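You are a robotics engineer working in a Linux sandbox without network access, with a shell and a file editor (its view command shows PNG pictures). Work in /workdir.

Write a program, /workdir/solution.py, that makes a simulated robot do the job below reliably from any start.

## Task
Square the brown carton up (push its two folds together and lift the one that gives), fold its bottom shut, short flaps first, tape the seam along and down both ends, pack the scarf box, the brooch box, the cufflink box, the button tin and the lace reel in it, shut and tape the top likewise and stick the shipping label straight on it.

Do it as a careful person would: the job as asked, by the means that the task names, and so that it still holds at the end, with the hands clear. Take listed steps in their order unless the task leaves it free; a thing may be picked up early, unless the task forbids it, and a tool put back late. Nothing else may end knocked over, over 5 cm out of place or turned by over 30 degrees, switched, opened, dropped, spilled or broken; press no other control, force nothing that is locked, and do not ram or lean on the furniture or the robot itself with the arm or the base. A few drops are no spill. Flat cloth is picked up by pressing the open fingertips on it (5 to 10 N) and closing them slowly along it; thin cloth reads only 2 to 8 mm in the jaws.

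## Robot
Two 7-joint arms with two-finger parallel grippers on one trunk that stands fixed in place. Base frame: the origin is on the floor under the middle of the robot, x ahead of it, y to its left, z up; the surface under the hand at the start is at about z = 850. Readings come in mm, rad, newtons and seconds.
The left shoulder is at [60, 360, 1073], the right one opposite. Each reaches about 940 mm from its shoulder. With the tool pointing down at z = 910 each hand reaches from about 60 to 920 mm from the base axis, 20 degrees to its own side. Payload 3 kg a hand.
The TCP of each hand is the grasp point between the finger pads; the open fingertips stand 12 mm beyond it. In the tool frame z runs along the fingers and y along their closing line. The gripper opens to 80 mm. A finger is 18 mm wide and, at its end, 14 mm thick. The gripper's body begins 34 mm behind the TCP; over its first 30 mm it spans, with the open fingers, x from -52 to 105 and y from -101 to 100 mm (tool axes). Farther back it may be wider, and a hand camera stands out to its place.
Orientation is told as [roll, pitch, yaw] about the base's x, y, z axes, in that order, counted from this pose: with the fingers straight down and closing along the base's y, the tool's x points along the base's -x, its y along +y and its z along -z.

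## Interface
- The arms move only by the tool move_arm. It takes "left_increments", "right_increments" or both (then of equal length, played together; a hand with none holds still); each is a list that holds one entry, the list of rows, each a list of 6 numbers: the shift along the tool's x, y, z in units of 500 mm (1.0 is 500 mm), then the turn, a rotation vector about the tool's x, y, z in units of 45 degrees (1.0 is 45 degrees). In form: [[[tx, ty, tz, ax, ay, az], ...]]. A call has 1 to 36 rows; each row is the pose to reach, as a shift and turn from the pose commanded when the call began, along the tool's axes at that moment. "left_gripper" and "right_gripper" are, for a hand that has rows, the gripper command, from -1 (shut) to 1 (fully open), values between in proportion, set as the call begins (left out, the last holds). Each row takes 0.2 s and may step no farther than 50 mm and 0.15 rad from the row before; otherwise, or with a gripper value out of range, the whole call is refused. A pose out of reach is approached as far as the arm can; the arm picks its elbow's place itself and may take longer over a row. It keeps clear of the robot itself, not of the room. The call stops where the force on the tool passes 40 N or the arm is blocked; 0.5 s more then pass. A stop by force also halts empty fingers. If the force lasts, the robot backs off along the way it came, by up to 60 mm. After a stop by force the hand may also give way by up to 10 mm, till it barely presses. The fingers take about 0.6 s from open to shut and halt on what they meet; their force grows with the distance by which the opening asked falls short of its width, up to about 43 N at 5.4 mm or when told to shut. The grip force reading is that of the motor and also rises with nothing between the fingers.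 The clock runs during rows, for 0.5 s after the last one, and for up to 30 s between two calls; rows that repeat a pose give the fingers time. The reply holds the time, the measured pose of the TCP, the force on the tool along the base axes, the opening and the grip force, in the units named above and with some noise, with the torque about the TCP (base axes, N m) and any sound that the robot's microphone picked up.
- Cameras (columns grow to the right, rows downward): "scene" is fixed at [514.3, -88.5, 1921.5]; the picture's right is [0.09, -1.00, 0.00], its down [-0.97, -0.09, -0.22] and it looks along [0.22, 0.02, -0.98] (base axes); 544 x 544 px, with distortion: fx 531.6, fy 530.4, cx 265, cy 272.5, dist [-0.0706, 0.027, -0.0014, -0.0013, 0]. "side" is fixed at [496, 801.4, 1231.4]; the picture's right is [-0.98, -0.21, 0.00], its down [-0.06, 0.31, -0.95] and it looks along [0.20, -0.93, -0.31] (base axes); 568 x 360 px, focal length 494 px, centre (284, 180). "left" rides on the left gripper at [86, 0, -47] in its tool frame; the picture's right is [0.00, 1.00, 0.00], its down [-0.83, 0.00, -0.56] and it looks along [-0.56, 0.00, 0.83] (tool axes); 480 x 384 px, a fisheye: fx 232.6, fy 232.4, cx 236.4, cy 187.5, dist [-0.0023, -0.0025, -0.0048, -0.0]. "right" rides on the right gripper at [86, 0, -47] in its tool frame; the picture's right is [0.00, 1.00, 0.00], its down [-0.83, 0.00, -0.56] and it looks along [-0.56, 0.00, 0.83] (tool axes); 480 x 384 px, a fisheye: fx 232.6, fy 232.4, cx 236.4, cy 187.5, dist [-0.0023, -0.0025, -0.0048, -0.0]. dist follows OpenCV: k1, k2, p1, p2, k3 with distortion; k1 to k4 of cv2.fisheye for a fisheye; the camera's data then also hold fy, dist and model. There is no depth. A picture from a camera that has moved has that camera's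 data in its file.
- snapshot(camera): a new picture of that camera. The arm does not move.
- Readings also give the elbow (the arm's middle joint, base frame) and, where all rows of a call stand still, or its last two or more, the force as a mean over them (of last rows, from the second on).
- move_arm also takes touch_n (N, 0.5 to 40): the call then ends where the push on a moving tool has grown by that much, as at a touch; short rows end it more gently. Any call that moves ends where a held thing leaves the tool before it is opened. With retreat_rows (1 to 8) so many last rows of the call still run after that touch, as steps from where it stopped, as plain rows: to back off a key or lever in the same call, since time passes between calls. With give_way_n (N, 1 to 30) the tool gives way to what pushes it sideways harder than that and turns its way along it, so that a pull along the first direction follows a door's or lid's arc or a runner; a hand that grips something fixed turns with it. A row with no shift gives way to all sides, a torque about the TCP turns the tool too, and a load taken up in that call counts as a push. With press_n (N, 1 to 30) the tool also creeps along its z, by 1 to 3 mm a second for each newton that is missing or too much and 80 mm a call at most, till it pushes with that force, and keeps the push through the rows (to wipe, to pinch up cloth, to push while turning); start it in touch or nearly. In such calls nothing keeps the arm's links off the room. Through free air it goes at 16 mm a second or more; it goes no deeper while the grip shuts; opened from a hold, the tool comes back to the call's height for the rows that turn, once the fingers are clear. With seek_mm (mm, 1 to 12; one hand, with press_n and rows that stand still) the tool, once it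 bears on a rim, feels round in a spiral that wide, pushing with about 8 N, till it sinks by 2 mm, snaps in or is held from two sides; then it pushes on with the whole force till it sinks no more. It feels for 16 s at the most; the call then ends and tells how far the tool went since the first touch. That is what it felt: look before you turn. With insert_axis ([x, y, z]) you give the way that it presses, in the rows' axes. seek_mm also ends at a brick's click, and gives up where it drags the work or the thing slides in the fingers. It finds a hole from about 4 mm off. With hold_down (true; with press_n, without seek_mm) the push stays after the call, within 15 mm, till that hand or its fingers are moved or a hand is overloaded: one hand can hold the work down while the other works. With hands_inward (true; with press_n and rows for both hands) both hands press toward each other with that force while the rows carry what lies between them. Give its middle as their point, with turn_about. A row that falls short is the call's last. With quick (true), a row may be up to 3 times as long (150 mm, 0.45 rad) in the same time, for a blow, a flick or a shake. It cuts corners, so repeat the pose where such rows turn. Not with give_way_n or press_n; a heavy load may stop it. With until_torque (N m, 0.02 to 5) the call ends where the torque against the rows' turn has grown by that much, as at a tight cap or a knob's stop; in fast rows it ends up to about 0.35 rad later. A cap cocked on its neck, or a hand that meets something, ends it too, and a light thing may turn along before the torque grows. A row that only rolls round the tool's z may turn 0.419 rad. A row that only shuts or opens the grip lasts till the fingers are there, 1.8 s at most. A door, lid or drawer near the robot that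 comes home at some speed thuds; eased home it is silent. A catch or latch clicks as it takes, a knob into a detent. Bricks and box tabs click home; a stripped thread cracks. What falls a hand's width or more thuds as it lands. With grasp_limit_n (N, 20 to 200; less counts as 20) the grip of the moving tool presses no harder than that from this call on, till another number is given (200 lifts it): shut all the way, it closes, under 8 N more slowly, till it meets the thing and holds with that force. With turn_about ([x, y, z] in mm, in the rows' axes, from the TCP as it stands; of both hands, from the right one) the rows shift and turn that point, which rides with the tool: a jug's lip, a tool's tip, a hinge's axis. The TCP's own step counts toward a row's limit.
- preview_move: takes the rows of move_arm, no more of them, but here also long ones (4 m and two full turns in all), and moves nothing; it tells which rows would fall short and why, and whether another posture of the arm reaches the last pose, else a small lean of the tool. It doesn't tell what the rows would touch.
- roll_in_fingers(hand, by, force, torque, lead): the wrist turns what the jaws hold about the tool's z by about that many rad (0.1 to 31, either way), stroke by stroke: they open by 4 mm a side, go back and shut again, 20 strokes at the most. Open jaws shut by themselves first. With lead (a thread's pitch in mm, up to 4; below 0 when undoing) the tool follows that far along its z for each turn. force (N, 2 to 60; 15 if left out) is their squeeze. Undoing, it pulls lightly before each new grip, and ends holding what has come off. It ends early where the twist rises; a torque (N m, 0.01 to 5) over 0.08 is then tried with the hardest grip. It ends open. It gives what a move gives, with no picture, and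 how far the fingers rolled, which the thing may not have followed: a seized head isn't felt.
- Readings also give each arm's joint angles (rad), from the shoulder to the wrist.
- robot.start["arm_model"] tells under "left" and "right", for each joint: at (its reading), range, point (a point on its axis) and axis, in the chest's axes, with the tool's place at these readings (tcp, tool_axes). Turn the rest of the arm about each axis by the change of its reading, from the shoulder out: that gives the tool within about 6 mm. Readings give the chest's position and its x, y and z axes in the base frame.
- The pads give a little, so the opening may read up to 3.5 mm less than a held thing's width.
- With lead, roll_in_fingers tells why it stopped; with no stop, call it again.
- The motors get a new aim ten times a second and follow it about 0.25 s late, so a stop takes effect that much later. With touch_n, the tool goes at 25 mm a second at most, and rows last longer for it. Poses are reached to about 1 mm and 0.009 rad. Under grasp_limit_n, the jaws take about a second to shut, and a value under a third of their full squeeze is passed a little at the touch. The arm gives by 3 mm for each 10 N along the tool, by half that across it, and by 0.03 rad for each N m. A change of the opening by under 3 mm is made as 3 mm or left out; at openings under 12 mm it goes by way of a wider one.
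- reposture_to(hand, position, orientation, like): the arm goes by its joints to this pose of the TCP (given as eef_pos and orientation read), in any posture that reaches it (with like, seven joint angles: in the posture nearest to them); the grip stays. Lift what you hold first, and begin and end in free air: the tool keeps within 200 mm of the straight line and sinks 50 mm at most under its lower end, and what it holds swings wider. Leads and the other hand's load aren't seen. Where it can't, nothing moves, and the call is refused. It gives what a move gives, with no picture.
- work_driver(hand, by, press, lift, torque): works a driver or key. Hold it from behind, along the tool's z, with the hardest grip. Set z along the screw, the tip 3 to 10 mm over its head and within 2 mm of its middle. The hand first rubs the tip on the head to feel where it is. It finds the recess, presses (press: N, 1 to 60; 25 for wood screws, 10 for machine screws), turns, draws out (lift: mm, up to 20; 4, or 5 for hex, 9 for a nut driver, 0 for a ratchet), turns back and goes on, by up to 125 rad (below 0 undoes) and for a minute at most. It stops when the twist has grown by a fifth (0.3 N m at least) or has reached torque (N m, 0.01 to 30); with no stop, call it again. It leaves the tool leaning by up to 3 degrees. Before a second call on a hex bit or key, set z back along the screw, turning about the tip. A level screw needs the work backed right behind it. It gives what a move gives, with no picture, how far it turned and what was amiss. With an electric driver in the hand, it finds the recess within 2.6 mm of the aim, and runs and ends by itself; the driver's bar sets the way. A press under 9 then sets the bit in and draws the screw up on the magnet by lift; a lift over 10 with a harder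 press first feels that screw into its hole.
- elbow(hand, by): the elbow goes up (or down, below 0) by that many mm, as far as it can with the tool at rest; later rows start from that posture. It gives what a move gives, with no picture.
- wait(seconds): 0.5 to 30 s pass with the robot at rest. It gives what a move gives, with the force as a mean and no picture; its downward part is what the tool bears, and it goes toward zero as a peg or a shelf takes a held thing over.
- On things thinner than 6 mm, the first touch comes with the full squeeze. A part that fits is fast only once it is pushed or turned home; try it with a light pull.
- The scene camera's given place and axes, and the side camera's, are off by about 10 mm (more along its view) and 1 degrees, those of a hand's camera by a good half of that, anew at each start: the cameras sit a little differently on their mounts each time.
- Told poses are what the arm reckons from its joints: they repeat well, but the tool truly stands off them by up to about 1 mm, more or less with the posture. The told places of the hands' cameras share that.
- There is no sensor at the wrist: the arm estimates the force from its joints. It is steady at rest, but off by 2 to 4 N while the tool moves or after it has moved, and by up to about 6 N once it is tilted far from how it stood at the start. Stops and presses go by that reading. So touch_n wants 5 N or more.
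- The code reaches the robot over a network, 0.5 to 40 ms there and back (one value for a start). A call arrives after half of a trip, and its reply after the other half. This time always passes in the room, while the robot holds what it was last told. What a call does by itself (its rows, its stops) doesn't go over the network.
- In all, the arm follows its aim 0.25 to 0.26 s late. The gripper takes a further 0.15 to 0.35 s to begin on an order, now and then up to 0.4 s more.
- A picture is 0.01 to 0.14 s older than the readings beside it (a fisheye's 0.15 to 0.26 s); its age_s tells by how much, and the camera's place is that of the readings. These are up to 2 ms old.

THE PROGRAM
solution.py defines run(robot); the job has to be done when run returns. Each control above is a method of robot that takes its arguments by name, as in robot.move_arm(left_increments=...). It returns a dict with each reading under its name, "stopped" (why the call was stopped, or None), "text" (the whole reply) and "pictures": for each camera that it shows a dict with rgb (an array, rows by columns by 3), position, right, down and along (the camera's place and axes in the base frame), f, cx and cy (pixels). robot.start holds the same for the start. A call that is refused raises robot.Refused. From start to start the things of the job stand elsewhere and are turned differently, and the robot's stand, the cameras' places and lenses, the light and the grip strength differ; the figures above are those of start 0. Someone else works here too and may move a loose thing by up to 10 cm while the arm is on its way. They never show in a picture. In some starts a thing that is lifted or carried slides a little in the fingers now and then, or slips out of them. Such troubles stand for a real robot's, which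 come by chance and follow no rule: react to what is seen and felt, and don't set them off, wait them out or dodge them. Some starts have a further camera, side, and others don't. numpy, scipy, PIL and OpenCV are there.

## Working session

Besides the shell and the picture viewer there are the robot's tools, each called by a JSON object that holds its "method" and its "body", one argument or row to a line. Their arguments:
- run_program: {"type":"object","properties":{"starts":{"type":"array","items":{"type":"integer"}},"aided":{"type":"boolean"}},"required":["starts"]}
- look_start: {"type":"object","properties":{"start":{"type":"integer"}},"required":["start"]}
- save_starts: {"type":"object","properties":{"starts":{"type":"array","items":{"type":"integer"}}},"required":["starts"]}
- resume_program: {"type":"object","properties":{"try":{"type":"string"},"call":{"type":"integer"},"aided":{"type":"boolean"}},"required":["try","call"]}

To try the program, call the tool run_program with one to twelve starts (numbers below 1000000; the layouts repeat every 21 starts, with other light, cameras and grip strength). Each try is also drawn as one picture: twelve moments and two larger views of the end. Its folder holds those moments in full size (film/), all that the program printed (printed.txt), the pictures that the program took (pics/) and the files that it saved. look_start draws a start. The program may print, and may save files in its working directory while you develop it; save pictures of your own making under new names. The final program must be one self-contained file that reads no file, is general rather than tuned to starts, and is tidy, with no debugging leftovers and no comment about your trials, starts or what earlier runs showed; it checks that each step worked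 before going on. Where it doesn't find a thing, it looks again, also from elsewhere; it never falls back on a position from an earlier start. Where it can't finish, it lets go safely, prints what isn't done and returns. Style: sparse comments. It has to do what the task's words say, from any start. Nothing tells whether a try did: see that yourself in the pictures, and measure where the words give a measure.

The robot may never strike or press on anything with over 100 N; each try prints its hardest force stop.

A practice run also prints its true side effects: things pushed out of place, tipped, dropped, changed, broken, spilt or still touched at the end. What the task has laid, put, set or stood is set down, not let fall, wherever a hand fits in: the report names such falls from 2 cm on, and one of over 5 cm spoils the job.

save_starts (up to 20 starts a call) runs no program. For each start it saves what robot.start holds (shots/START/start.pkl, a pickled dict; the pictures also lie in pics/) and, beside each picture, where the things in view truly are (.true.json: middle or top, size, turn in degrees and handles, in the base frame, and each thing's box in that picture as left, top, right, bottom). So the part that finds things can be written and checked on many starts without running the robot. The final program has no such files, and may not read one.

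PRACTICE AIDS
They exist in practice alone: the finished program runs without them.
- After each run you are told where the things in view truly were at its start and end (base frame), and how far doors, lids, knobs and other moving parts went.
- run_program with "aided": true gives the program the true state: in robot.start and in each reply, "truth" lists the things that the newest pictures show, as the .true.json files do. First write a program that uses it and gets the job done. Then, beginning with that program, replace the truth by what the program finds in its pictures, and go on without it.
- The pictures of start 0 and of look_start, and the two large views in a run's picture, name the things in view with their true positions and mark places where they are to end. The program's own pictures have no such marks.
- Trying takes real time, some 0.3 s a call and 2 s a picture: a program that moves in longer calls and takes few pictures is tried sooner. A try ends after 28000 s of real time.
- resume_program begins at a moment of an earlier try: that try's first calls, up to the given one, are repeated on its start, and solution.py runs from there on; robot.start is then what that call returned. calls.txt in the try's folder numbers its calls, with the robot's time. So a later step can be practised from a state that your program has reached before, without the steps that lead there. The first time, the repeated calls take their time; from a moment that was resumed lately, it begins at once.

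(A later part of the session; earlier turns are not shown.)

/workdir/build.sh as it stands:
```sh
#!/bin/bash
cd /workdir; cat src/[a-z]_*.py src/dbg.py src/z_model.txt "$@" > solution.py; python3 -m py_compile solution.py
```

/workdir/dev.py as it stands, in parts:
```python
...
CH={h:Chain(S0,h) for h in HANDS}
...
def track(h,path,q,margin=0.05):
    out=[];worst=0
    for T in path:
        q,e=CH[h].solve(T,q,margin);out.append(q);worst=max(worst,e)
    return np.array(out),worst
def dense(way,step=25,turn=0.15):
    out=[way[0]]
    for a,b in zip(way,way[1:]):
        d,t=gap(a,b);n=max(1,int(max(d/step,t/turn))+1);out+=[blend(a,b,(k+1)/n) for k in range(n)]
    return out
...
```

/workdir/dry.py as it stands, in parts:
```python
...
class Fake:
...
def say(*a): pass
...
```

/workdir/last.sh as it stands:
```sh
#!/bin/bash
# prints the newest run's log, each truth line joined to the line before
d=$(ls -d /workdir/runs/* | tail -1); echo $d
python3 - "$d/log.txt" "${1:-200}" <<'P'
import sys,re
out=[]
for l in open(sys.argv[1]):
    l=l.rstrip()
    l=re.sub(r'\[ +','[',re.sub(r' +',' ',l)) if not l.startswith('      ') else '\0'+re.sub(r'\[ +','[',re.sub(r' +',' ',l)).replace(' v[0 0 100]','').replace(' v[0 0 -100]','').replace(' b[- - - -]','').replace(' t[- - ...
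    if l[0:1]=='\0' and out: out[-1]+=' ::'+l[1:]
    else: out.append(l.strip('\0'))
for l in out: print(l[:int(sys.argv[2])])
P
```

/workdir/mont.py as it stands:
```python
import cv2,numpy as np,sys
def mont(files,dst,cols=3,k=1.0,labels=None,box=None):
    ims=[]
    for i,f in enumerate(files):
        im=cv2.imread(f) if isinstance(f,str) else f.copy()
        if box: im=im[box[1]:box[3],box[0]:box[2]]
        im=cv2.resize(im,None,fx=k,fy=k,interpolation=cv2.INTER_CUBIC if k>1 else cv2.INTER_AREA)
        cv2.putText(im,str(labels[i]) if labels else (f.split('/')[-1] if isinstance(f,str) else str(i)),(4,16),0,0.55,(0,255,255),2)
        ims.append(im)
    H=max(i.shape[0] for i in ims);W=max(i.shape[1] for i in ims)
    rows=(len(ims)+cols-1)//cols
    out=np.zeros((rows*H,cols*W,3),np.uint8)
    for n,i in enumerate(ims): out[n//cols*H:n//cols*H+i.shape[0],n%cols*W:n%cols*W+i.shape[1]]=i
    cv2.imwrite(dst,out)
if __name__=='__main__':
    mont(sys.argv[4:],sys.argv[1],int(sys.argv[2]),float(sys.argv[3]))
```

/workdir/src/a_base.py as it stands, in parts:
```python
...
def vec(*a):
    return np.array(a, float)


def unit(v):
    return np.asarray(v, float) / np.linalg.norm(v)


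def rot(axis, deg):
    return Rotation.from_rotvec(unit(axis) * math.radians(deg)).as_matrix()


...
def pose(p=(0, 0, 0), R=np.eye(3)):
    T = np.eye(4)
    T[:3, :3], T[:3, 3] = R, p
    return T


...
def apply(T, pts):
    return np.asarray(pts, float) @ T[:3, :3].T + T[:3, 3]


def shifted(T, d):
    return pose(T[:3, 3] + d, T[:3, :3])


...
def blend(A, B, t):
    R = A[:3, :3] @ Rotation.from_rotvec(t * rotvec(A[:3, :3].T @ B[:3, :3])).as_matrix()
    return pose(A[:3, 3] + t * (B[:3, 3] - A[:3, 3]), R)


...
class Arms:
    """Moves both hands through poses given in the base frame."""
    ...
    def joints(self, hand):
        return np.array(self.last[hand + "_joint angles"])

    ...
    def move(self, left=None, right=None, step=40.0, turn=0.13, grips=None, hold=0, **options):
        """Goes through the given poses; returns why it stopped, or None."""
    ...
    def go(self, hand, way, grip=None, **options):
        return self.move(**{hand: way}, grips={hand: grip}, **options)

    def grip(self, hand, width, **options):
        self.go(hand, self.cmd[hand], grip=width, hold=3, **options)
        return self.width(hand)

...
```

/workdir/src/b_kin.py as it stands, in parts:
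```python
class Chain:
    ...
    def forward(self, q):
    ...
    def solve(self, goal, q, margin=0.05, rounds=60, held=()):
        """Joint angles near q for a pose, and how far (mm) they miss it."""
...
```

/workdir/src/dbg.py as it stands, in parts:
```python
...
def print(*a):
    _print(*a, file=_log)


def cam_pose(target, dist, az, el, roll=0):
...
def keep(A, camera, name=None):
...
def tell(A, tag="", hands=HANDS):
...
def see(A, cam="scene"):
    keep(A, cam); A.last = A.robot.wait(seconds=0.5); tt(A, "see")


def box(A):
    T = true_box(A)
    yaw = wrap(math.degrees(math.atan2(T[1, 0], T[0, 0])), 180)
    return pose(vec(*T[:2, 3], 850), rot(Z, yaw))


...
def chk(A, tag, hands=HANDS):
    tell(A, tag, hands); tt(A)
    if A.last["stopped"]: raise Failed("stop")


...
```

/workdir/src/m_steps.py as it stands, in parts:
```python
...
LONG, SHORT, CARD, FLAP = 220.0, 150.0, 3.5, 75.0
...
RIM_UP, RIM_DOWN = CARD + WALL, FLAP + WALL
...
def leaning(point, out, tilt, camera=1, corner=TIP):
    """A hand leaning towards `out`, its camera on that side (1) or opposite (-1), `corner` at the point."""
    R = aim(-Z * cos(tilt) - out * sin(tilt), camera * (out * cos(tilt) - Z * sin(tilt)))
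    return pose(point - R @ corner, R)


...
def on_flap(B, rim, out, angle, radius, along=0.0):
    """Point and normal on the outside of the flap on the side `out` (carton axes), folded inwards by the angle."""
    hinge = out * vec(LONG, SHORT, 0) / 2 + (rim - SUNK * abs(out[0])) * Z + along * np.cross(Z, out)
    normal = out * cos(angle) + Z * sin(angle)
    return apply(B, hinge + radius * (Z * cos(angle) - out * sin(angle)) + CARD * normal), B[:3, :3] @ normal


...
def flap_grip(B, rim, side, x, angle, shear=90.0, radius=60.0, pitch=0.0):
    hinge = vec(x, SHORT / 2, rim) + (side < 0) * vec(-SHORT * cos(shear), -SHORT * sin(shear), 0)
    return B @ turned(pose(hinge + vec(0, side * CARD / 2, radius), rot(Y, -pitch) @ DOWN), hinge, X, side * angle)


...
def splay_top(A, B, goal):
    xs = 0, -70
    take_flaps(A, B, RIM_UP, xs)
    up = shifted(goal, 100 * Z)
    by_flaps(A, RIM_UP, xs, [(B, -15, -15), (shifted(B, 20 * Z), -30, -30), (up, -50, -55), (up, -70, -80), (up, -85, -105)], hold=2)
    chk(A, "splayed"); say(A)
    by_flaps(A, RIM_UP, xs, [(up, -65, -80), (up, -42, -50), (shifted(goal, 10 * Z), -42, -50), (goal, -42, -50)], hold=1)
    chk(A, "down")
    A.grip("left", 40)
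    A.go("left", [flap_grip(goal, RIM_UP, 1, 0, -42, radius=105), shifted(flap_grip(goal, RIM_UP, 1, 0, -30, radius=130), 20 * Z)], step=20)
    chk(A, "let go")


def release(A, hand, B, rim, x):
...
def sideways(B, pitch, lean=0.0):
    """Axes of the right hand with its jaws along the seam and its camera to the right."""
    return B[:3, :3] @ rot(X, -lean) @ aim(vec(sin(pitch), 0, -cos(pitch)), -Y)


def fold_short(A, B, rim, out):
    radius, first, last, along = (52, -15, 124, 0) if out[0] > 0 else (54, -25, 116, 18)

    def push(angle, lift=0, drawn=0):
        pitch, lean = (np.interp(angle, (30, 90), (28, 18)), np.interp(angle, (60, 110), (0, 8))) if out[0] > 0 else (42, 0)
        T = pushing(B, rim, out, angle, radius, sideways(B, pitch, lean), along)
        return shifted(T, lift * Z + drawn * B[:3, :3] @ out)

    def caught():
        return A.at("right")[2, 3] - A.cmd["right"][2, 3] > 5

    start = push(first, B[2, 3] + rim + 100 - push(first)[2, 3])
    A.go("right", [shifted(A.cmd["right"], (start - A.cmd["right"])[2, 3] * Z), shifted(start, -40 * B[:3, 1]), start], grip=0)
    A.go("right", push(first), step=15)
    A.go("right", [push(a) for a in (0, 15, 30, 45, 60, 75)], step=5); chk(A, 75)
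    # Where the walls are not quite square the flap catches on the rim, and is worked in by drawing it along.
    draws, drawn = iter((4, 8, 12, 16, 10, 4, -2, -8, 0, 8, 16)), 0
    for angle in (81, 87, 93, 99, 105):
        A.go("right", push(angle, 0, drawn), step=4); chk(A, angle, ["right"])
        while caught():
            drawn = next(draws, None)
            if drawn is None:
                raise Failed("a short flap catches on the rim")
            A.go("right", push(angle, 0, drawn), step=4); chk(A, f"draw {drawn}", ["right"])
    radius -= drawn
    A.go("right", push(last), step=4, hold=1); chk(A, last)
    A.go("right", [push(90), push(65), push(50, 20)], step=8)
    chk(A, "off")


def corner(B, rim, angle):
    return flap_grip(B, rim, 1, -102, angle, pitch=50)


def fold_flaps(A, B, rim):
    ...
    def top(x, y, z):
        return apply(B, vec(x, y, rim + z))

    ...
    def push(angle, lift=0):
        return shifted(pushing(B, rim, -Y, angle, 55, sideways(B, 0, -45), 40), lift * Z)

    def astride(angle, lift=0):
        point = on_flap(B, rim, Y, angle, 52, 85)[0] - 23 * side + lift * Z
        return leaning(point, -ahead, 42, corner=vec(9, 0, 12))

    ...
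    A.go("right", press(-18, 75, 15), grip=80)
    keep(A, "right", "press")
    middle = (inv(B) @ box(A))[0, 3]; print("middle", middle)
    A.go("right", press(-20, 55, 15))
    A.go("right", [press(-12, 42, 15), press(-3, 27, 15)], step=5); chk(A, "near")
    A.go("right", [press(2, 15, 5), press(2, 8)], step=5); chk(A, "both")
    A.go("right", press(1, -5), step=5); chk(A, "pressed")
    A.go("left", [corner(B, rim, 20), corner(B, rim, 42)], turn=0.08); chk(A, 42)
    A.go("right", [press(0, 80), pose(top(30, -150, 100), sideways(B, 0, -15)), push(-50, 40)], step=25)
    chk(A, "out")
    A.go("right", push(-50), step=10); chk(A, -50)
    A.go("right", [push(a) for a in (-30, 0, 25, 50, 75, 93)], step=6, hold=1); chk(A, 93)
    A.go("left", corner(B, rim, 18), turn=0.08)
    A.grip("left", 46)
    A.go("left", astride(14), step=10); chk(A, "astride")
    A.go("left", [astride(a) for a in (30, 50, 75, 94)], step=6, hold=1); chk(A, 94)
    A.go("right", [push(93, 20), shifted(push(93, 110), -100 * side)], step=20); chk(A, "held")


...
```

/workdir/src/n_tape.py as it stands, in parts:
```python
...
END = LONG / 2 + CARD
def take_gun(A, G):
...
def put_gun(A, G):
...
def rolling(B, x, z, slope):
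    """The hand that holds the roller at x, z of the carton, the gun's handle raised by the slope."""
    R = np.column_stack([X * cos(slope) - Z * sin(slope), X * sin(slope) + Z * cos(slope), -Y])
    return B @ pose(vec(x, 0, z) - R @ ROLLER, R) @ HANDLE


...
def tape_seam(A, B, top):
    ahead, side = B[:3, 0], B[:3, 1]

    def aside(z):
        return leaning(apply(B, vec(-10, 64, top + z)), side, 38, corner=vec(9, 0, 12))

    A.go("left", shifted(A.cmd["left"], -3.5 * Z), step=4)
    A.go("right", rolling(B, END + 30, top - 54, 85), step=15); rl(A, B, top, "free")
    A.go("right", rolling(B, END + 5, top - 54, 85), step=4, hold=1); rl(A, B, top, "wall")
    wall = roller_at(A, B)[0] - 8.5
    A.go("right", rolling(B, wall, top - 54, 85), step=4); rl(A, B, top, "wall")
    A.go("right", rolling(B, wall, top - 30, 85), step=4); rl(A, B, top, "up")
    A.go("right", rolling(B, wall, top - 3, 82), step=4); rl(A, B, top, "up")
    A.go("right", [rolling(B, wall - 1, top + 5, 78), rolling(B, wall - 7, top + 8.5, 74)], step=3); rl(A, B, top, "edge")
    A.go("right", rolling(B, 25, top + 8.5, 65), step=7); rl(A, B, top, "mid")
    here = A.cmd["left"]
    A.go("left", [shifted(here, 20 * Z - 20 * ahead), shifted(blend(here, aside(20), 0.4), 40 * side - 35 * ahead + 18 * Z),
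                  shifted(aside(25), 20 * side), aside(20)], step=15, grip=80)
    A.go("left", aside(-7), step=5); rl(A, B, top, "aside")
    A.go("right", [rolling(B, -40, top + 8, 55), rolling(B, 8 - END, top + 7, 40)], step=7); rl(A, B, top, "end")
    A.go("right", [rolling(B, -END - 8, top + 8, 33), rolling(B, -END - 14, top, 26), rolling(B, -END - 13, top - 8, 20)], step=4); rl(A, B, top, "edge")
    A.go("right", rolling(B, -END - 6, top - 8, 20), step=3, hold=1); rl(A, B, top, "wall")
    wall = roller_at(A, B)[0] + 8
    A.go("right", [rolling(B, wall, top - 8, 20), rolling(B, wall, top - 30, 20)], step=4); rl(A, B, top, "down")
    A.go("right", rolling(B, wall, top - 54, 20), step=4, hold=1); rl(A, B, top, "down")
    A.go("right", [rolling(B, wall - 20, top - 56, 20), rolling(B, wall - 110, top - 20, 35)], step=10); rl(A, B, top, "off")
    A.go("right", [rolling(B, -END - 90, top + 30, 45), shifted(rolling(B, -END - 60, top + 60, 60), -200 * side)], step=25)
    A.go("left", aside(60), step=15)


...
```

```bash
cd /workdir && ./last.sh 260 | sed 's/ b\[[^]]*\]//; s/| l [^|]*|/|/' ; python3 mont.py v/a.png 3 1 $(ls -d runs/* | tail -1)/p0[2-3]*.png
```

```text
/workdir/runs/056_start2
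 see wall=88 t[L0 R-0 F-32 B-31] at [701.3 -39.1 903.5] yaw 159.8 v[-1 -2 100]
[75] t=525.3 | r [628 -32 985] e2.5/0.01 F[-0.2 3. 5.9] w0.0 :: wall=88 t[L0 R67 F-32 B-24] at [702.7 -40.8 903.5] yaw 160.8 v[-1 -2 100]
[81] t=526.3 | r [630 -33 981] e2.5/0.01 F[-1. 3.6 5.8] w0.0 :: wall=88 t[L0 R73 F-32 B-24] at [702.7 -40.8 903.5] yaw 160.8 v[-1 -2 100]
[87] t=527.2 | r [631 -32 978] e3.3/0.01 F[-0.7 3.7 5.4] w0.0 :: wall=88 t[- R78 F-32 B-24] at [702.7 -40.8 903.5] yaw 160.7 v[-1 -2 100]
[93] t=528.1 | r [632 -33 973] e2.5/0.01 F[1. 3.6 5.4] w0.0 :: wall=88 t[- R85 F-32 B-24] at [702.6 -40.9 903.5] yaw 160.7 v[0 -2 100]
[99] t=529.0 | r [631 -33 968] e2.3/0.01 F[2.2 4. 5.4] w0.0 :: wall=88 t[- R91 F-34 B-24] at [702.5 -41. 903.5] yaw 160.7 v[0 -2 100]
[105] t=529.9 | r [632 -33 964] e3.0/0.01 F[2. 3.5 5.7] w0.0 :: wall=88 t[- R97 F-37 B-24] at [702.4 -41. 903.3] yaw 160.7 v[0 -2 100]
[116] t=531.0 | r [629 -33 957] e2.7/0.01 F[1.6 2.1 6.4] w0.0 :: wall=88 t[- R108 F-41 B-24] at [701.7 -41.2 903.4] yaw 160.6 v[0 -1 100]
[off] t=533.5 | r [619 -30 1017] e1.1/0.00 F[0.4 -0.3 -1. ] w0.0 :: wall=88 t[L0 R54 F-41 B-24] at [702. -40. 903.4] yaw 160.3 v[-1 -2 100]
[corner] t=543.1 | r [681 -150 1064] e1.0/0.00 F[0.1 -0.6 -0.4] w0.0 :: wall=88 t[L0 R54 F-41 B-18] at [698.2 -41.9 902.5] yaw 159.8
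[-0.6 0.6 1.3 2.2 0.9 -0.5 -0.9] [-0.3 0.3 0.7 1.9 -0.6 0.9 -0.5]
[75] t=553.9 | r [753 -59 989] e1.8/0.00 F[0. -1.7 4.4] w0.0 :: wall=88 t[L70 R54 F-41 B-2] at [697.9 -40.3 902.7] yaw 159.6
[81] t=554.8 | r [753 -59 985] e5.0/0.02 F[4.3 -2.6 9.6] w0.0 :: wall=88 t[L73 R55 F-41 B-2] at [697.3 -40.3 902.5] yaw 159.5
[87] t=555.7 | r [754 -60 980] e7.8/0.02 F[8.1 -4.5 12.5] w0.0 :: wall=88 t[L77 R57 F-41 B-2] at [697.1 -40.4 902.5] yaw 159.4 v[0 -1 100]
[draw 4] t=556.4 | r [756 -60 977] e4.3/0.01 F[2.6 -4.1 8.1] w0.0 :: wall=88 t[L80 R60 F-41 B-2] at [697.1 -40.2 902.5] yaw 159.3 v[0 -1 100]
[93] t=557.3 | r [757 -61 972] e6.6/0.02 F[6.7 -5.6 11.3] w0.0 :: wall=88 t[L85 R64 F-41 B-2] at [696.4 -40.1 902.5] yaw 159.3 v[0 -1 100]
[draw 8] t=558.0 | r [759 -61 969] e3.3/0.01 F[1.1 -3.8 7.6] w0.0 :: wall=88 t[L88 R66 F-41 B-2] at [696.6 -40.2 902.5] yaw 159.1
[99] t=558.9 | r [761 -62 964] e5.2/0.02 F[3.3 -4.5 7.6] w0.0 :: wall=88 t[L94 R71 F-41 B-2] at [696.6 -40.1 902.6] yaw 159.1
[105] t=559.8 | r [763 -62 957] e6.1/0.02 F[5.9 -5.5 8. ] w0.0 :: wall=88 t[L101 R76 F-41 B-2] at [696.4 -40.1 902.6] yaw 159.3 v[0 -1 100]
[124] t=561.1 | r [765 -63 949] e5.9/0.01 F[2.6 -4.4 9.9] w0.0 :: wall=88 t[L113 R83 - B-2] at [696.4 -40.2 902.7] yaw 159.2 v[0 -1 100]
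[off] t=564.2 | r [771 -66 1028] e0.4/0.00 F[-0.7 -0.1 -0.9] w0.0 :: wall=88 t[L57 R54 F-41 B-3] at [698.1 -41.2 902.7] yaw 159.3 v[0 -1 100]
middle -1.4241097327463876
[near] t=569.1 | r [676 -93 994] e0.2/0.00 F[-1.9 0.5 2.1] w80.0 :: wall=88 t[L57 R75 F-41 B-3] at [698.7 -40.8 902.8] yaw 159.7 v[0 -1 100]
[both] t=570.7 | r [681 -96 975] e1.1/0.01 F[0. -0.4 4.4] w80.0 :: wall=88 t[L81 R81 F-41 B-3] at [700. -40.4 902.6] yaw 160.3 v[0 -1 100]
[pressed] t=571.8 | r [680 -95 963] e1.3/0.01 F[0.9 -2.4 3.8] w79.6 :: wall=88 t[L91 R91 F-41 B-3] at [699.8 -40.2 902.5] yaw 160.2
[42] t=574.3 | r [680 -94 963] e1.0/0.01 F[0. 0.5 3.1] w80.0 :: wall=88 t[L91 R91 F-41 B40] at [699.2 -39.5 902.8] yaw 160.3 v[0 -1 100]
[out] t=577.4 | r [689 -186 1035] e0.6/0.01 F[-3.1 3.1 -1.3] w80.0 :: wall=88 t[L84 R88 F-41 B40] at [699. -39.5 902.9] yaw 159.9 v[0 -1 100]
[-50] t=578.7 | r [690 -191 999] e6.3/0.01 F[-3.3 -7.9 8.8] w79.6 :: wall=88 t[L84 R88 F-55 B42] at [701.1 -32.7 902.8] yaw 161.1 v[0 -1 100]
[93] t=584.8 | r [727 -82 973] e2.3/0.00 F[-5.4 3.2 5.2] w80.0 :: wall=89 t[L90 R89 F86 B41] at [700.6 -34.3 903.2] yaw 161.5 v[0 -1 100]
[astride] t=589.4 | r [727 -84 972] e1.8/0.00 F[-3.2 1.4 2.9] w80.0 :: wall=89 t[L90 R89 F87 B14] at [700.9 -36.6 902.6] yaw 161.1 v[0 -1 100]
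[94] t=592.9 | r [727 -84 972] e1.8/0.00 F[-2.7 1.6 3. ] w80.0 :: wall=89 t[L90 R90 F87 B86] at [700.4 -36.6 902.5] yaw 161.5
[held] t=595.0 | r [692 -178 1080] e1.0/0.00 F[-2. 3.4 -1.9] w80.0 :: wall=89 t[- R89 F84 B85] at [700.3 -36.9 902.5] yaw 161.5 :: see wall=89 b[- R90 F90 B90] t[- R89 F84 B85] at [700.3 -36.8 
```

```bash
cd /workdir && tail -3 runs/056_start2/calls.txt; python3 - <<'E'
s=open('/workdir/src/m_steps.py').read()
s=s.replace("(52, -15, 124, 0) if out[0] > 0 else (54, -25, 116, 18)","(52, -15, 128, 0) if out[0] > 0 else (54, -25, 126, 20)")
s=s.replace("(np.interp(angle, (30, 90), (28, 18)), np.interp(angle, (60, 110), (0, 8))) if out[0] > 0 else (42, 0)","(np.interp(angle, (10, 65), (28, 6)), np.interp(angle, (60, 110), (0, 8))) if out[0] > 0 else (np.interp(angle, (75, 120), (42, 32)), 0)")
s=s.replace('''pose(top(30, -150, 100), sideways(B, 0, -15)), push(-50, 40)], step=25)''','''pose(top(30, -150, 100), sideways(B, 0, -15)), shifted(push(-50, 40), -35 * side)], step=25)''')
s=s.replace('''    A.go("right", push(-50), step=10); chk(A, -50)''','''    A.go("right", [shifted(push(-50), -20 * side), push(-50)], step=10); chk(A, -50)''')
open('/workdir/src/m_steps.py','w').write(s)
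s=open('/workdir/src/n_tape.py').read()
s=s.replace('''    A.go("left", shifted(A.cmd["left"], -3.5 * Z), step=4)
''','''    here, over = A.cmd["right"], rolling(B, END + 40, top + 40, 80)
    A.go("right", [shifted(here, vec(-60, 0, 200)), shifted(blend(here, over, 0.5), vec(-40, -60, 150)), shifted(over, vec(-30, -80, 0)), over], step=25, turn=0.1)
    A.go("left", shifted(A.cmd["left"], -3.5 * Z), step=4)
''')
open('/workdir/src/n_tape.py','w').write(s)
E
cat > exp/e27.py <<'E'


def main(A):
    see(A)
    B = box(A)
    G = pose(vec(788, -426, 879), rot(Z, -3))
    take_gun(A, G)
    tape_seam(A, B, RIM_UP + CARD)
    put_gun(A, G)
    keep(A, "left")
    A.go("left", shifted(A.cmd["left"], vec(-100, 150, 80)))
    L = vec(984, -318, 925)
    for az, el, d in ((0, 60, 260), (0, 25, 230), (35, 20, 260)):
        A.go("right", cam_pose(L - 40 * X, d, az, el)); tell(A, "cam", ["right"]); keep(A, "right")
    see(A)
    print([t for t in A.truth if "label" in t["name"] or "tape" in t["name"]])
E
./build.sh exp/e27.py
```

```text
282 595.0 s move_arm
283 595.0 s snapshot
284 596.1 s wait
```

{"method": "resume_program", "body": {
  "try": "056_start2",
  "call": 284,
  "aided": true
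}}

```text
start 2: the program ran to its end; ended at 645 s after 24 calls; force stops 0; side effects: pc gun is still touched; picture: runs/057_start2/film.png
truly, at the start (base frame, mm): brown carton middle [715.0, -15.0, 852.0], turned -95.0 degrees; scarf box middle [686.0, 278.0, 872.0], turned 83.0 degrees; brown carton inside top [671.0, -11.0, 928.0], turned -95.0 degrees; brooch box middle [765.0, 220.0, 871.0], turned 83.0 degrees; cufflink box middle [776.0, 315.0, 873.0], turned 83.0 degrees; button tin middle [847.0, 210.0, 873.0], turned 83.0 degrees; lace reel middle [859.0, 305.0, 873.0], turned 83.0 degrees; shipping label middle [984.0, -318.0, 925.0], turned -89.0 degrees; brown carton back bottom flap middle [615.0, -157.0, 861.0], turned to 0.0 degrees (shut 90.0, open 0.0); brown carton right bottom flap middle [616.0, -192.0, 854.0], turned to -0.0 degrees (shut 90.0, open 0.0); brown carton back wall middle [703.0, -164.0, 861.0], turned to 178.0 degrees (shut 90.0, open 0.0); brown carton right wall middle [701.0, -199.0, 854.0], turned to 2.0 degrees (shut 90.0, open 0.0); brown carton front bottom flap middle [627.0, -8.0, 852.0], turned to 0.0 degrees (shut 90.0, open 0.0); brown carton left bottom flap middle [633.0, 27.0, 858.0], turned to 0.0 degrees (shut 90.0, open 0.0); brown carton back top flap middle [792.0, -171.0, 861.0], turned to 0.0 degrees (shut 90.0, open 0.0); brown carton left wall middle [718.0, 20.0, 858.0], turned to 2.0 degrees (shut 90.0, open 0.0)
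truly, at the end (base frame, mm): brown carton middle [677.0, -110.0, 902.0], turned 161.0 degrees; scarf box middle [696.0, -55.0, 868.0], turned 70.0 degrees; brown carton inside top [701.0, -37.0, 858.0], turned 161.0 degrees; brooch box middle [686.0, -82.0, 895.0], turned 70.0 degrees; cufflink box middle [704.0, -29.0, 897.0], turned 70.0 degrees; button tin middle [686.0, -80.0, 923.0], turned -22.0 degrees; lace reel middle [702.0, -29.0, 927.0], turned -19.0 degrees; shipping label middle [984.0, -318.0, 925.0], turned -89.0 degrees; red tape gun middle [711.0, -40.0, 1116.0], turned -18.0 degrees; brown carton right top flap middle [631.0, -13.0, 950.0], turned to 89.7 degrees (shut 90.0, open 0.0); brown carton back top flap middle [712.0, 0.0, 953.0], turned to 90.0 degrees (shut 90.0, open 0.0); brown carton right wall middle [594.0, -1.0, 903.0], turned to 89.2 degrees (shut 90.0, open 0.0); brown carton back wall middle [724.0, 36.0, 903.0], turned to 90.8 degrees (shut 90.0, open 0.0); brown carton front top flap middle [689.0, -74.0, 953.0], turned to 90.1 degrees (shut 90.0, open 0.0); brown carton right bottom flap middle [631.0, -13.0, 856.0], turned to 89.7 degrees (shut 90.0, open 0.0); brown carton back bottom flap middle [712.0, 0.0, 852.0], turned to 89.8 degrees (shut 90.0, open 0.0)
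truly, parts that move: brown carton back bottom flap turns from 90 (shut) to 0 (open) degrees: 0 at the start, 0 to 89.9 on the way, 89.8 at the end; brown carton right bottom flap turns from 90 (shut) to 0 (open) degrees: -0 at the start, -0 to 89.7 on the way, 89.7 at the end; brown carton back wall turns from 90 (shut) to 0 (open) degrees: 178 at the start, 90.8 to 178 on the way, 90.8 at the end; brown carton right wall turns from 90 (shut) to 0 (open) degrees: 2 at the start, 2 to 89.2 on the way, 89.2 at the end; brown carton front bottom flap turns from 90 (shut) to 0 (open) degrees: 0 at the start, 0 to 89.9 on the way, 89.8 at the end; brown carton left bottom flap turns from 90 (shut) to 0 (open) degrees: 0 at the start, 0 to 89.7 on the way, 89.7 at the end; brown carton back top flap turns from 90 (shut) to 0 (open) degrees: 0 at the start, -36.9 to 90 on the way, 90 at the end; brown carton left wall turns from 90 (shut) to 0 (open) degrees: 2 at the start, 2 to 89.2 on the way, 89.2 at the end
```

```bash
cd /workdir && ./last.sh 400 | sed 's/ b\[[^]]*\]//; s/| l [^|]*|/|/' | cut -c1-420; python3 mont.py v/a.png 3 1 $(ls -d runs/* | tail -1)/p0[2-6]*.png
```

```text
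/workdir/runs/057_start2
 see wall=89 t[- R89 F84 B85] at [700.3 -36.8 902.5] yaw 161.5
[gripped] t=616.3 | r [719 -370 878] e0.4/0.00 F[-1.5 -0.8 -0.7] w22.0 :: wall=89 t[- R89 F84 B85] at [700.3 -36.7 902.4] yaw 161.4 v[0 -1 100]
 red tape gun [769.0, -356.0, 879.0] -3.0 0 [850.0, 908.0] [[674.0, -368.0, 879.0]]
free roller [145.2 -1.3 -54.5] F [-5.9 4.9 -6.4] L [-1.3 1.9 8.2] box [-0. 0. 52.4] []
wall roller [126.3 -2.1 -55.4] F [0.1 5.5 -6.8] L [-1.6 1.6 8. ] box [-0. 0. 52.4] ['heard: rip']
wall roller [125.3 -2.2 -55.2] F [0.4 5.3 -7.3] L [-1.8 1.8 8.4] box [-0. 0. 52.4] []
up roller [124.5 -2. -31.7] F [0.3 4. -7.5] L [-1.4 1.7 7.8] box [-0. 0. 52.4] ['heard: snap, rip']
up roller [123.7 -2.8 -3.2] F [-0.7 5. -7.8] L [-2.1 1.7 8.2] box [-0. 0. 52.4] ['heard: rip']
edge roller [114.8 0. 8.5] F [-1.5 5.7 -4. ] L [-1.6 1.2 5.1] box [-0.1 0.1 52.4] ['heard: rip']
mid roller [27.8 0.5 11.4] F [-2.3 3.4 -0.5] L [-1.2 1.4 4.7] box [-0.1 0.1 52.2] ['heard: rip, rip']
FAILED ['main:821', 'tape_seam:564', 'go:140', 'move:134'] left hand out of reach, approached as far as the arm can: row 8 (row 8: joint 6, 7 at its end (1 is at the shoulder); short by 4.0 mm and 0.035 rad)
[fail] t=643.6 | r [676 -28 1152] e2.5/0.01 F[-1.8 6.7 1.8] w22.0 // left hand out of reach, approached as far as the arm can: row 8 (row 8: joint 6, 7 at its end (1 is at the shoulder); short by 4.0 mm and 0.035 rad)
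[-0.3 0.8 1. 1.5 2.8 -0.6 -3.6] [-0. 0.2 0.3 2. 1.9 1. 0.4] :: see wall=89 t[- R90 F90 B90] at [700.3 -36.7 902.2] yaw 161.4
```

```bash
cd /workdir && cat > t6.py <<'E'
exec(open('dev.py').read()); exec(open('dry.py').read())
c=CH["left"]
for cen,rim in (((700,-40),RIM_UP),((700,-40),RIM_DOWN),((650,-60),RIM_DOWN)):
    B=pose(vec(*cen,850),rot(Z,-20)); ahead,side=B[:3,0],B[:3,1]
    P={"hold":flap_grip(B,rim,1,0,-22),"corner-18":corner(B,rim,-18),"corner42":corner(B,rim,42),
       "astride":leaning(on_flap(B,rim,Y,94,52,85)[0]-23*side,-ahead,42,corner=vec(9,0,12)),
       "aside":leaning(apply(B,vec(-10,64,rim)),side,38,corner=vec(9,0,12))}
    print(cen,rim)
    for n,T in P.items():
        s=f" {n:9s}"
        for q1 in (0.4,0.0,-0.4,-0.8):
            q,e=c.solve(T,[q1,0.8,0.6-q1,1.8,0,0.5,0],held=[0],rounds=150)
            el=c.forward(q)[1][3]
            s+=f" | z{el[2]:.0f} y{el[1]:.0f} {q[4]:.1f},{q[5]:.1f},{q[6]:.1f}" if e<1 else " | ----------------------"
        print(s)
print(c.forward(np.array([-0.6,0.6,1.3,2.2,0.9,-0.5,-0.9]))[1].round())
E
python3 t6.py
```

```text
(700, -40) 104.9
 hold      | z1266 y264 0.5,1.3,-0.2 | z1259 y321 0.1,1.2,0.0 | z1167 y403 -0.8,1.4,0.4 | ----------------------
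 corner-18 | z1361 y289 2.2,0.0,-1.9 | z1355 y317 2.5,-0.0,-2.3 | z1350 y363 0.2,-0.4,-0.1 | ----------------------
 corner42  | z1360 y281 -1.8,0.7,1.3 | z1356 y308 -1.8,0.8,1.3 | z1333 y362 -1.9,1.1,1.3 | ----------------------
 astride   | z1340 y280 -1.4,0.1,1.5 | z1334 y318 -1.5,0.3,1.5 | z1308 y379 -1.7,0.5,1.5 | ----------------------
 aside     | z1259 y263 0.8,1.2,-1.9 | z1253 y323 0.4,1.1,-1.8 | z1190 y407 -0.3,1.1,-1.4 | ----------------------
(700, -40) 176.4
 hold      | z1273 y268 0.5,1.4,-0.1 | z1266 y318 0.0,1.3,0.1 | ---------------------- | ----------------------
 corner-18 | z1379 y302 1.5,0.0,-1.2 | z1379 y314 1.5,-0.0,-1.2 | z1376 y333 1.4,-0.1,-1.1 | ----------------------
 corner42  | z1376 y296 -1.6,0.7,1.2 | z1375 y309 -1.6,0.8,1.2 | z1370 y337 -1.7,0.9,1.1 | ----------------------
 astride   | z1364 y293 -0.9,0.2,1.0 | z1361 y317 -1.1,0.2,1.2 | z1348 y359 -1.3,0.4,1.3 | ----------------------
 aside     | z1276 y269 0.8,1.3,-1.8 | z1272 y323 0.4,1.2,-1.7 | z1214 y401 -0.3,1.2,-1.4 | ----------------------
(650, -60) 176.4
 hold      | z1314 y276 0.4,1.3,-0.1 | z1309 y320 0.1,1.2,0.1 | z1265 y389 -0.4,1.3,0.3 | ----------------------
 corner-18 | z1386 y305 1.8,-0.1,-1.3 | z1386 y308 1.8,-0.1,-1.4 | z1385 y316 1.8,-0.1,-1.4 | z1374 y371 1.3,-0.3,-1.1
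 corner42  | z1384 y298 -1.5,0.8,1.2 | z1384 y304 -1.6,0.8,1.2 | z1382 y318 -1.6,0.9,1.2 | ----------------------
 astride   | z1374 y297 -1.1,0.2,1.2 | z1373 y313 -1.2,0.3,1.3 | z1365 y343 -1.3,0.4,1.4 | ----------------------
 aside     | z1312 y275 0.7,1.2,-1.8 | z1308 y322 0.5,1.1,-1.7 | z1272 y391 0.0,1.0,-1.5 | ----------------------
[[  60.  360. 1073.]
 [  60.  360. 1073.]
 [ 207.  461. 1334.]
 [ 267.  406. 1321.]
 [ 454.  114. 1136.]
 [ 454.  114. 1136.]
 [ 585.  133. 1096.]]
```

```bash
cd /workdir; cat > t6.py <<'E'
exec(open('dev.py').read()); exec(open('dry.py').read())
Fake.near=-99
def run(cen,rim,way,q0=(0.1,0.7,0.4,1.3,0.2,1.2,0)):
    B=pose(vec(*cen,850),rot(Z,-20)); ahead,side=B[:3,0],B[:3,1]
    c=CH["left"]; q=c.solve(flap_grip(B,rim,1,0,-22),q0)[0]; T0=flap_grip(B,rim,1,0,-22)
    s=""
    for T in way(B,rim):
        Q,w=track("left",dense([T0,T],15,0.06),q); q=Q[-1]; T0=T
        s+=f"| {q[0]:.1f}:{q[4]:.1f},{q[5]:.1f},{q[6]:.1f}"+("!" if w>1 else "")
    print(s)
def ast(B,rim,a,l=42): return leaning(on_flap(B,rim,Y,a,52,85)[0]-23*B[:3,1],-B[:3,0],l,corner=vec(9,0,12))
def asd(B,rim): return leaning(apply(B,vec(-10,64,rim)),B[:3,1],38,corner=vec(9,0,12))
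old=lambda B,rim:[flap_grip(B,rim,1,-96,-18,pitch=25),corner(B,rim,-18),corner(B,rim,-2),corner(B,rim,42),corner(B,rim,18),ast(B,rim,14),ast(B,rim,94),asd(B,rim)]
def new(p,a0,l):
    co=lambda B,rim,a:flap_grip(B,rim,1,-102,a,pitch=p)
    return lambda B,rim:[flap_grip(B,rim,1,0,10),flap_grip(B,rim,1,-96,10,pitch=25),co(B,rim,10),co(B,rim,a0),co(B,rim,42),co(B,rim,18),ast(B,rim,14,l),ast(B,rim,94,l),ast(B,rim,94,10),asd(B,rim)]
for w in (old,new(50,-2,42),new(44,-2,38),new(40,-2,35)):
    for cen,rim in (((700,-40),RIM_UP),((700,-40),RIM_DOWN),((650,-60),RIM_DOWN),((650,-60),RIM_UP)): run(cen,rim,w)
    print()
E
python3 t6.py
```

```text
| -0.0:0.4,0.4,-0.2| -0.6:0.8,-0.4,-0.8| -0.1:1.1,-0.5,-1.1| 1.5:2.0,-0.5,-1.8| 1.5:2.0,-0.2,-1.7| 0.5:2.5,-0.4,-2.3| 0.8:2.4,-0.4,-2.1| -0.4:2.0,-0.5,-3.6!
| -0.0:0.4,0.5,-0.2| -0.1:1.5,-0.1,-1.1| 1.4:0.5,-0.1,-0.3| 2.0:0.5,0.1,-0.2| 1.9:0.5,-0.0,-0.2| 1.8:0.6,0.2,-0.2| 1.6:0.7,0.1,-0.2| 0.5:0.9,1.4,-1.9
| 0.0:0.5,0.5,-0.2| 0.1:1.8,-0.1,-1.3| 0.3:1.9,-0.4,-1.6| 1.8:2.7,-0.5,-2.6| 1.7:2.8,-0.4,-2.6| 0.9:2.8,-0.5,-2.6!| 1.1:2.8,-0.5,-2.4!| -0.5:2.1,-0.5,-3.6!
| 0.0:0.5,0.3,-0.2| -0.6:0.8,-0.5,-0.7| -0.1:1.1,-0.5,-0.9| 1.7:2.2,-0.5,-1.9| 1.7:2.2,-0.3,-1.8| 0.9:2.6,-0.4,-2.3| 1.1:2.5,-0.3,-2.1| -0.4:2.0,-0.5,-3.6!

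| 0.4:-0.3,1.3,0.3| 0.4:-0.5,0.5,0.5| 0.6:-1.8,0.1,1.7| 0.2:-2.0,0.0,2.0| 0.5:-1.7,0.7,1.4| 0.3:-1.8,0.3,1.6| 0.2:-1.1,0.1,1.1| 0.4:-1.4,0.1,1.5| 0.1:-0.4,0.8,0.5| -0.4:-0.3,1.1,-1.4
| 0.4:-0.3,1.5,0.2| 0.3:-0.4,0.6,0.4| 0.4:-1.4,0.2,1.3| 0.3:-1.2,-0.0,1.2| 0.5:-1.6,0.7,1.2| 0.4:-1.4,0.3,1.2| 0.3:-0.6,0.2,0.7| 0.4:-0.9,0.2,1.0| 0.3:-0.2,0.9,0.4| -0.2:0.1,1.2,-1.6
| 0.4:-0.3,1.4,0.3| 0.3:-0.4,0.6,0.5| 0.3:-1.4,0.2,1.4| 0.2:-1.4,0.0,1.4| 0.4:-1.5,0.8,1.2| 0.3:-1.4,0.4,1.3| 0.3:-0.7,0.2,0.8| 0.4:-1.1,0.2,1.2| 0.2:-0.2,0.9,0.5| -0.3:0.2,1.0,-1.6
| 0.4:-0.3,1.2,0.4| 0.4:-0.6,0.5,0.7| 0.5:-1.8,0.2,1.8| -0.2:-2.0,0.1,2.0| 0.1:-1.7,0.9,1.4| -0.1:-1.8,0.4,1.6| -0.1:-1.3,0.2,1.3| -0.0:-1.6,0.3,1.6| -0.2:-0.6,0.8,0.7| -0.5:-0.6,1.0,-1.2

| 0.4:-0.3,1.3,0.3| 0.4:-0.5,0.5,0.5| 0.5:-1.3,0.2,1.3| 0.4:-1.2,-0.1,1.2| 0.7:-1.5,0.7,1.2| 0.6:-1.4,0.3,1.3| 0.4:-0.7,0.1,0.7| 0.6:-0.9,0.1,1.1| 0.3:-0.3,0.8,0.4| -0.3:-0.1,1.0,-1.5
| 0.4:-0.3,1.5,0.2| 0.3:-0.4,0.6,0.4| 0.3:-1.0,0.2,0.9| 0.3:-0.5,0.1,0.6| 0.5:-1.4,0.8,1.0| 0.4:-1.1,0.4,1.0| 0.3:-0.4,0.3,0.5| 0.4:-0.7,0.2,0.8| 0.3:-0.2,0.9,0.4| -0.2:0.2,1.2,-1.6
| 0.4:-0.3,1.4,0.3| 0.3:-0.4,0.6,0.5| 0.3:-1.0,0.3,1.0| 0.3:-0.7,0.1,0.8| 0.4:-1.4,0.8,1.1| 0.3:-1.2,0.4,1.1| 0.3:-0.5,0.3,0.7| 0.4:-0.8,0.3,1.0| 0.3:-0.2,0.9,0.4| -0.3:0.2,1.0,-1.6
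| 0.4:-0.3,1.2,0.4| 0.4:-0.6,0.5,0.7| 0.5:-1.4,0.2,1.4| 0.4:-1.5,0.0,1.5| 0.6:-1.5,0.8,1.3| 0.5:-1.4,0.4,1.4| 0.4:-0.8,0.2,1.0| 0.5:-1.2,0.2,1.3| 0.3:-0.3,0.7,0.5| -0.4:-0.1,0.9,-1.5

| 0.4:-0.3,1.3,0.3| 0.4:-0.5,0.5,0.5| 0.5:-1.1,0.2,1.0| 0.3:-0.7,0.0,0.7| 0.8:-1.4,0.7,1.1| 0.6:-1.2,0.3,1.1| 0.4:-0.5,0.2,0.6| 0.6:-0.7,0.1,0.9| 0.3:-0.2,0.8,0.4| -0.3:0.0,1.0,-1.6
| 0.4:-0.3,1.5,0.2| 0.3:-0.4,0.6,0.4| 0.3:-0.8,0.3,0.7| 0.3:-0.3,0.2,0.4| 0.5:-1.3,0.8,1.0| 0.4:-1.0,0.4,0.9| 0.3:-0.3,0.4,0.4| 0.4:-0.6,0.3,0.7| 0.3:-0.2,0.9,0.4| -0.2:0.2,1.2,-1.6
| 0.4:-0.3,1.4,0.3| 0.3:-0.4,0.6,0.5| 0.3:-0.9,0.3,0.9| 0.3:-0.4,0.2,0.6| 0.4:-1.3,0.9,1.0| 0.3:-1.0,0.5,0.9| 0.3:-0.4,0.3,0.6| 0.4:-0.7,0.3,0.9| 0.3:-0.2,0.9,0.4| -0.2:0.3,1.1,-1.6
| 0.4:-0.3,1.2,0.4| 0.4:-0.6,0.5,0.7| 0.5:-1.2,0.3,1.2| 0.4:-1.0,0.0,1.1| 0.6:-1.4,0.8,1.2| 0.5:-1.3,0.4,1.2| 0.4:-0.7,0.2,0.8| 0.5:-0.9,0.2,1.1| 0.3:-0.3,0.7,0.5| -0.4:-0.0,0.9,-1.5
```

```bash
cd /workdir && python3 - <<'E'
s=open('t6.py').read()
s=s[:s.index('def new(')]+'''
def new(p,a1,l):
    co=lambda B,rim,a:flap_grip(B,rim,1,-102,a,pitch=p)
    return lambda B,rim:[flap_grip(B,rim,1,0,a1),co(B,rim,a1),co(B,rim,-2),co(B,rim,42),co(B,rim,18),ast(B,rim,14,l),ast(B,rim,94,l),ast(B,rim,94,15),asd(B,rim)]
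for w in (new(44,-2,38),new(44,8,38)):
    for cen,rim,q1 in (((700,-40),RIM_UP,0.1),((700,-40),RIM_UP,-0.3),((700,-40),RIM_DOWN,-0.2),((650,-60),RIM_DOWN,0.4),((650,-60),RIM_UP,-0.4),((640,-100),RIM_UP,0)): run(cen,rim,w,(q1,0.7,0.5-q1,1.3,0.2,1.2,0))
    print()
'''
open('t6.py','w').write(s)
E
python3 t6.py
```

```text
| 0.3:-0.1,1.2,0.2| 0.8:-0.8,-0.1,0.9| 0.8:-0.8,-0.1,0.9| 1.5:-1.3,0.5,1.2| 1.3:-1.1,0.1,1.2| 0.8:-0.3,0.1,0.5| 1.0:-0.4,0.0,0.7| 0.6:-0.1,0.6,0.3| -0.1:0.3,1.1,-1.7
| 0.1:-0.3,1.3,0.2| 0.4:-1.2,-0.1,1.2| 0.4:-1.2,-0.1,1.2| 0.7:-1.5,0.7,1.2| 0.6:-1.4,0.3,1.3| 0.4:-0.7,0.1,0.8| 0.6:-0.9,0.1,1.1| 0.3:-0.3,0.6,0.5| -0.3:-0.1,1.1,-1.5
| 0.2:-0.3,1.4,0.2| -0.0:-0.6,0.1,0.6| -0.0:-0.6,0.1,0.6| 0.3:-1.4,0.8,1.0| 0.2:-1.2,0.4,1.0| 0.1:-0.5,0.3,0.6| 0.2:-0.8,0.3,0.9| 0.1:-0.3,0.8,0.5| -0.3:-0.1,1.2,-1.4
| 0.5:0.0,1.3,0.2| 0.5:-0.7,0.1,0.8| 0.5:-0.7,0.1,0.8| 0.6:-1.4,0.8,1.1| 0.5:-1.2,0.4,1.1| 0.5:-0.5,0.3,0.7| 0.5:-0.8,0.2,1.0| 0.4:-0.2,0.7,0.4| -0.1:0.4,1.1,-1.7
| 0.0:-0.3,1.2,0.3| 0.2:-1.5,0.0,1.5| 0.2:-1.5,0.0,1.5| 0.4:-1.5,0.8,1.3| 0.3:-1.5,0.4,1.4| 0.2:-0.9,0.2,1.0| 0.3:-1.2,0.2,1.4| 0.1:-0.5,0.6,0.6| -0.5:-0.3,0.9,-1.3
| 0.3:-0.2,1.2,0.3| 0.6:-1.4,0.1,1.5| 0.6:-1.4,0.1,1.5| 0.8:-1.4,0.9,1.2| 0.7:-1.4,0.4,1.4| 0.6:-0.8,0.2,1.0| 0.7:-1.1,0.2,1.3| 0.4:-0.3,0.6,0.6| -0.3:-0.1,0.9,-1.4

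| 0.4:-0.3,1.3,0.2| 0.6:-1.3,0.1,1.3| 0.5:-1.1,-0.1,1.2| 0.8:-1.5,0.7,1.2| 0.7:-1.4,0.3,1.3| 0.5:-0.6,0.1,0.7| 0.7:-0.9,0.1,1.0| 0.3:-0.3,0.6,0.4| -0.3:-0.0,1.0,-1.5
| 0.2:-0.4,1.3,0.3| 0.2:-1.4,0.2,1.3| 0.2:-1.3,-0.0,1.3| 0.5:-1.6,0.8,1.2| 0.3:-1.5,0.3,1.3| 0.1:-0.8,0.2,0.9| 0.3:-1.1,0.2,1.2| 0.1:-0.5,0.7,0.5| -0.4:-0.3,1.1,-1.4
| 0.3:-0.4,1.5,0.3| 0.1:-1.0,0.2,0.9| 0.0:-0.6,0.1,0.6| 0.3:-1.4,0.8,1.0| 0.2:-1.2,0.4,1.0| 0.1:-0.5,0.3,0.6| 0.2:-0.8,0.3,0.9| 0.1:-0.3,0.8,0.4| -0.3:-0.1,1.2,-1.5
| 0.5:-0.1,1.4,0.2| 0.6:-1.0,0.2,1.0| 0.6:-0.7,0.1,0.8| 0.7:-1.4,0.8,1.1| 0.6:-1.2,0.4,1.1| 0.6:-0.5,0.3,0.7| 0.7:-0.7,0.2,0.9| 0.6:-0.2,0.7,0.4| 0.0:0.5,1.1,-1.7
| 0.2:-0.5,1.3,0.4| 0.1:-1.5,0.2,1.4| 0.1:-1.5,0.0,1.5| 0.3:-1.6,0.9,1.3| 0.2:-1.5,0.4,1.4| 0.1:-1.0,0.2,1.0| 0.2:-1.3,0.2,1.4| 0.0:-0.5,0.6,0.7| -0.5:-0.4,1.0,-1.3
| 0.4:-0.3,1.3,0.4| 0.5:-1.4,0.3,1.4| 0.5:-1.4,0.1,1.5| 0.7:-1.5,0.9,1.2| 0.6:-1.4,0.4,1.4| 0.5:-0.9,0.2,1.1| 0.6:-1.1,0.2,1.3| 0.3:-0.4,0.6,0.6| -0.4:-0.2,0.9,-1.4
```

```bash
cd /workdir && python3 - <<'E'
s=open('/workdir/src/m_steps.py').read()
s=s.replace("-102, angle, pitch=50)","-102, angle, pitch=44)").replace("leaning(point, -ahead, 42,","leaning(point, -ahead, 38,")
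s=s.replace('''    A.grip("left", 40)
    A.go("left", [flap_grip(B, rim, 1, -96, -18, pitch=25), corner(B, rim, -18)], step=15)
    A.grip("left", 0); chk(A, "corner"); say(A)
    A.go("left", corner(B, rim, -2), turn=0.08)
''','''    A.go("left", flap_grip(B, rim, 1, 0, -2), turn=0.08)
    A.grip("left", 52)
    A.go("left", [flap_grip(B, rim, 1, -96, -2, pitch=22), corner(B, rim, -2)], step=15)
    A.grip("left", 0); chk(A, "corner"); say(A)
''')
open('/workdir/src/m_steps.py','w').write(s)
s=open('/workdir/src/n_tape.py').read()
s=s.replace('''    here = A.cmd["left"]
    A.go("left", [shifted(here, 20 * Z - 20 * ahead), shifted(blend(here, aside(20), 0.4), 40 * side - 35 * ahead + 18 * Z),
                  shifted(aside(25), 20 * side), aside(20)], step=15, grip=80)
''','''    here = A.cmd["left"]
    upright = leaning(apply(B, vec(-115, 130, top + 35)), unit(side / 2 - ahead), 22)
    A.go("left", [shifted(here, 20 * Z - 20 * ahead), shifted(here, 30 * Z - 30 * ahead + 60 * side), upright,
                  shifted(aside(30), 50 * side), aside(20)], step=20, grip=80)
''')
open('/workdir/src/n_tape.py','w').write(s)
E
cat > t3.py <<'E'
exec(open('dev.py').read()); exec(open('dry.py').read())
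box=lambda A:B
print=lambda *a,p=print:None if a[0]=="middle" else p(*a)
for c,rim in (((700,-40),RIM_UP),((700,-40),RIM_DOWN),((650,-70),RIM_UP)):
    print(c,rim)
    B=pose(vec(*c,850),rot(Z,-20))
    A=Arms(Fake([[0.1,0.6,0.4,1.4,-0.3,1.2,0.6],[0.1,0.3,0.3,1.9,-0.1,1.,0.5]])); Fake.near=-99; Fake.gun=False
    A.move(flap_grip(B,rim,1,0,-33),flap_grip(B,rim,-1,-70,-36,radius=105),grips={"left":0,"right":40})
    Fake.near=14
    fold_flaps(A,B,rim); print(A.joints("left").round(1),A.joints("right").round(1))
    G = pose(vec(788, -426, 879), rot(Z, -3))
    take_gun(A,G); Fake.gun=True
    tape_seam(A,B,rim+CARD); print(A.joints("left").round(1),A.joints("right").round(1))
E
python3 t3.py | cut -c1-140 | head -50
```

```text
(700, -40) 104.9
  ~~ hands 11 bar/bar fold_flaps:220:A.go("right", press(-20, 55, 15))
  ~~ hands 10 bar/bar fold_flaps:221:A.go("right", [press(-12, 42, 15), press(-3, 27, 15)], step=
  ~~ hands 9 bar/bar fold_flaps:222:A.go("right", [press(2, 15, 5), press(2, 8)], step=5); chk(A
  ~~ hands 14 bar/bar fold_flaps:223:A.go("right", press(1, -5), step=5); chk(A, "pressed")
  ~~ hands 3 black/bar fold_flaps:224:A.go("left", [corner(B, rim, 20), corner(B, rim, 42)], turn=
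  ~~ hands 6 black/bar fold_flaps:225:A.go("right", [press(0, 80), pose(top(30, -150, 100), sidewaTraceback (most recent call last):
  File "/workdir/t3.py", line 10, in <module>
    fold_flaps(A,B,rim); print(A.joints("left").round(1),A.joints("right").round(1))
                         ~~~~~^^^^^^^^^^^^^^^^^^^^^^^^^^^^^^^^^^^^^^^^^^^^^^^^^^^^^^
  File "/workdir/t3.py", line 3, in <lambda>
    print=lambda *a,p=print:None if a[0]=="middle" else p(*a)
                                    ^^^^^^^^^^^^^^
ValueError: The truth value of an array with more than one element is ambiguous. Use a.any() or a.all()
```

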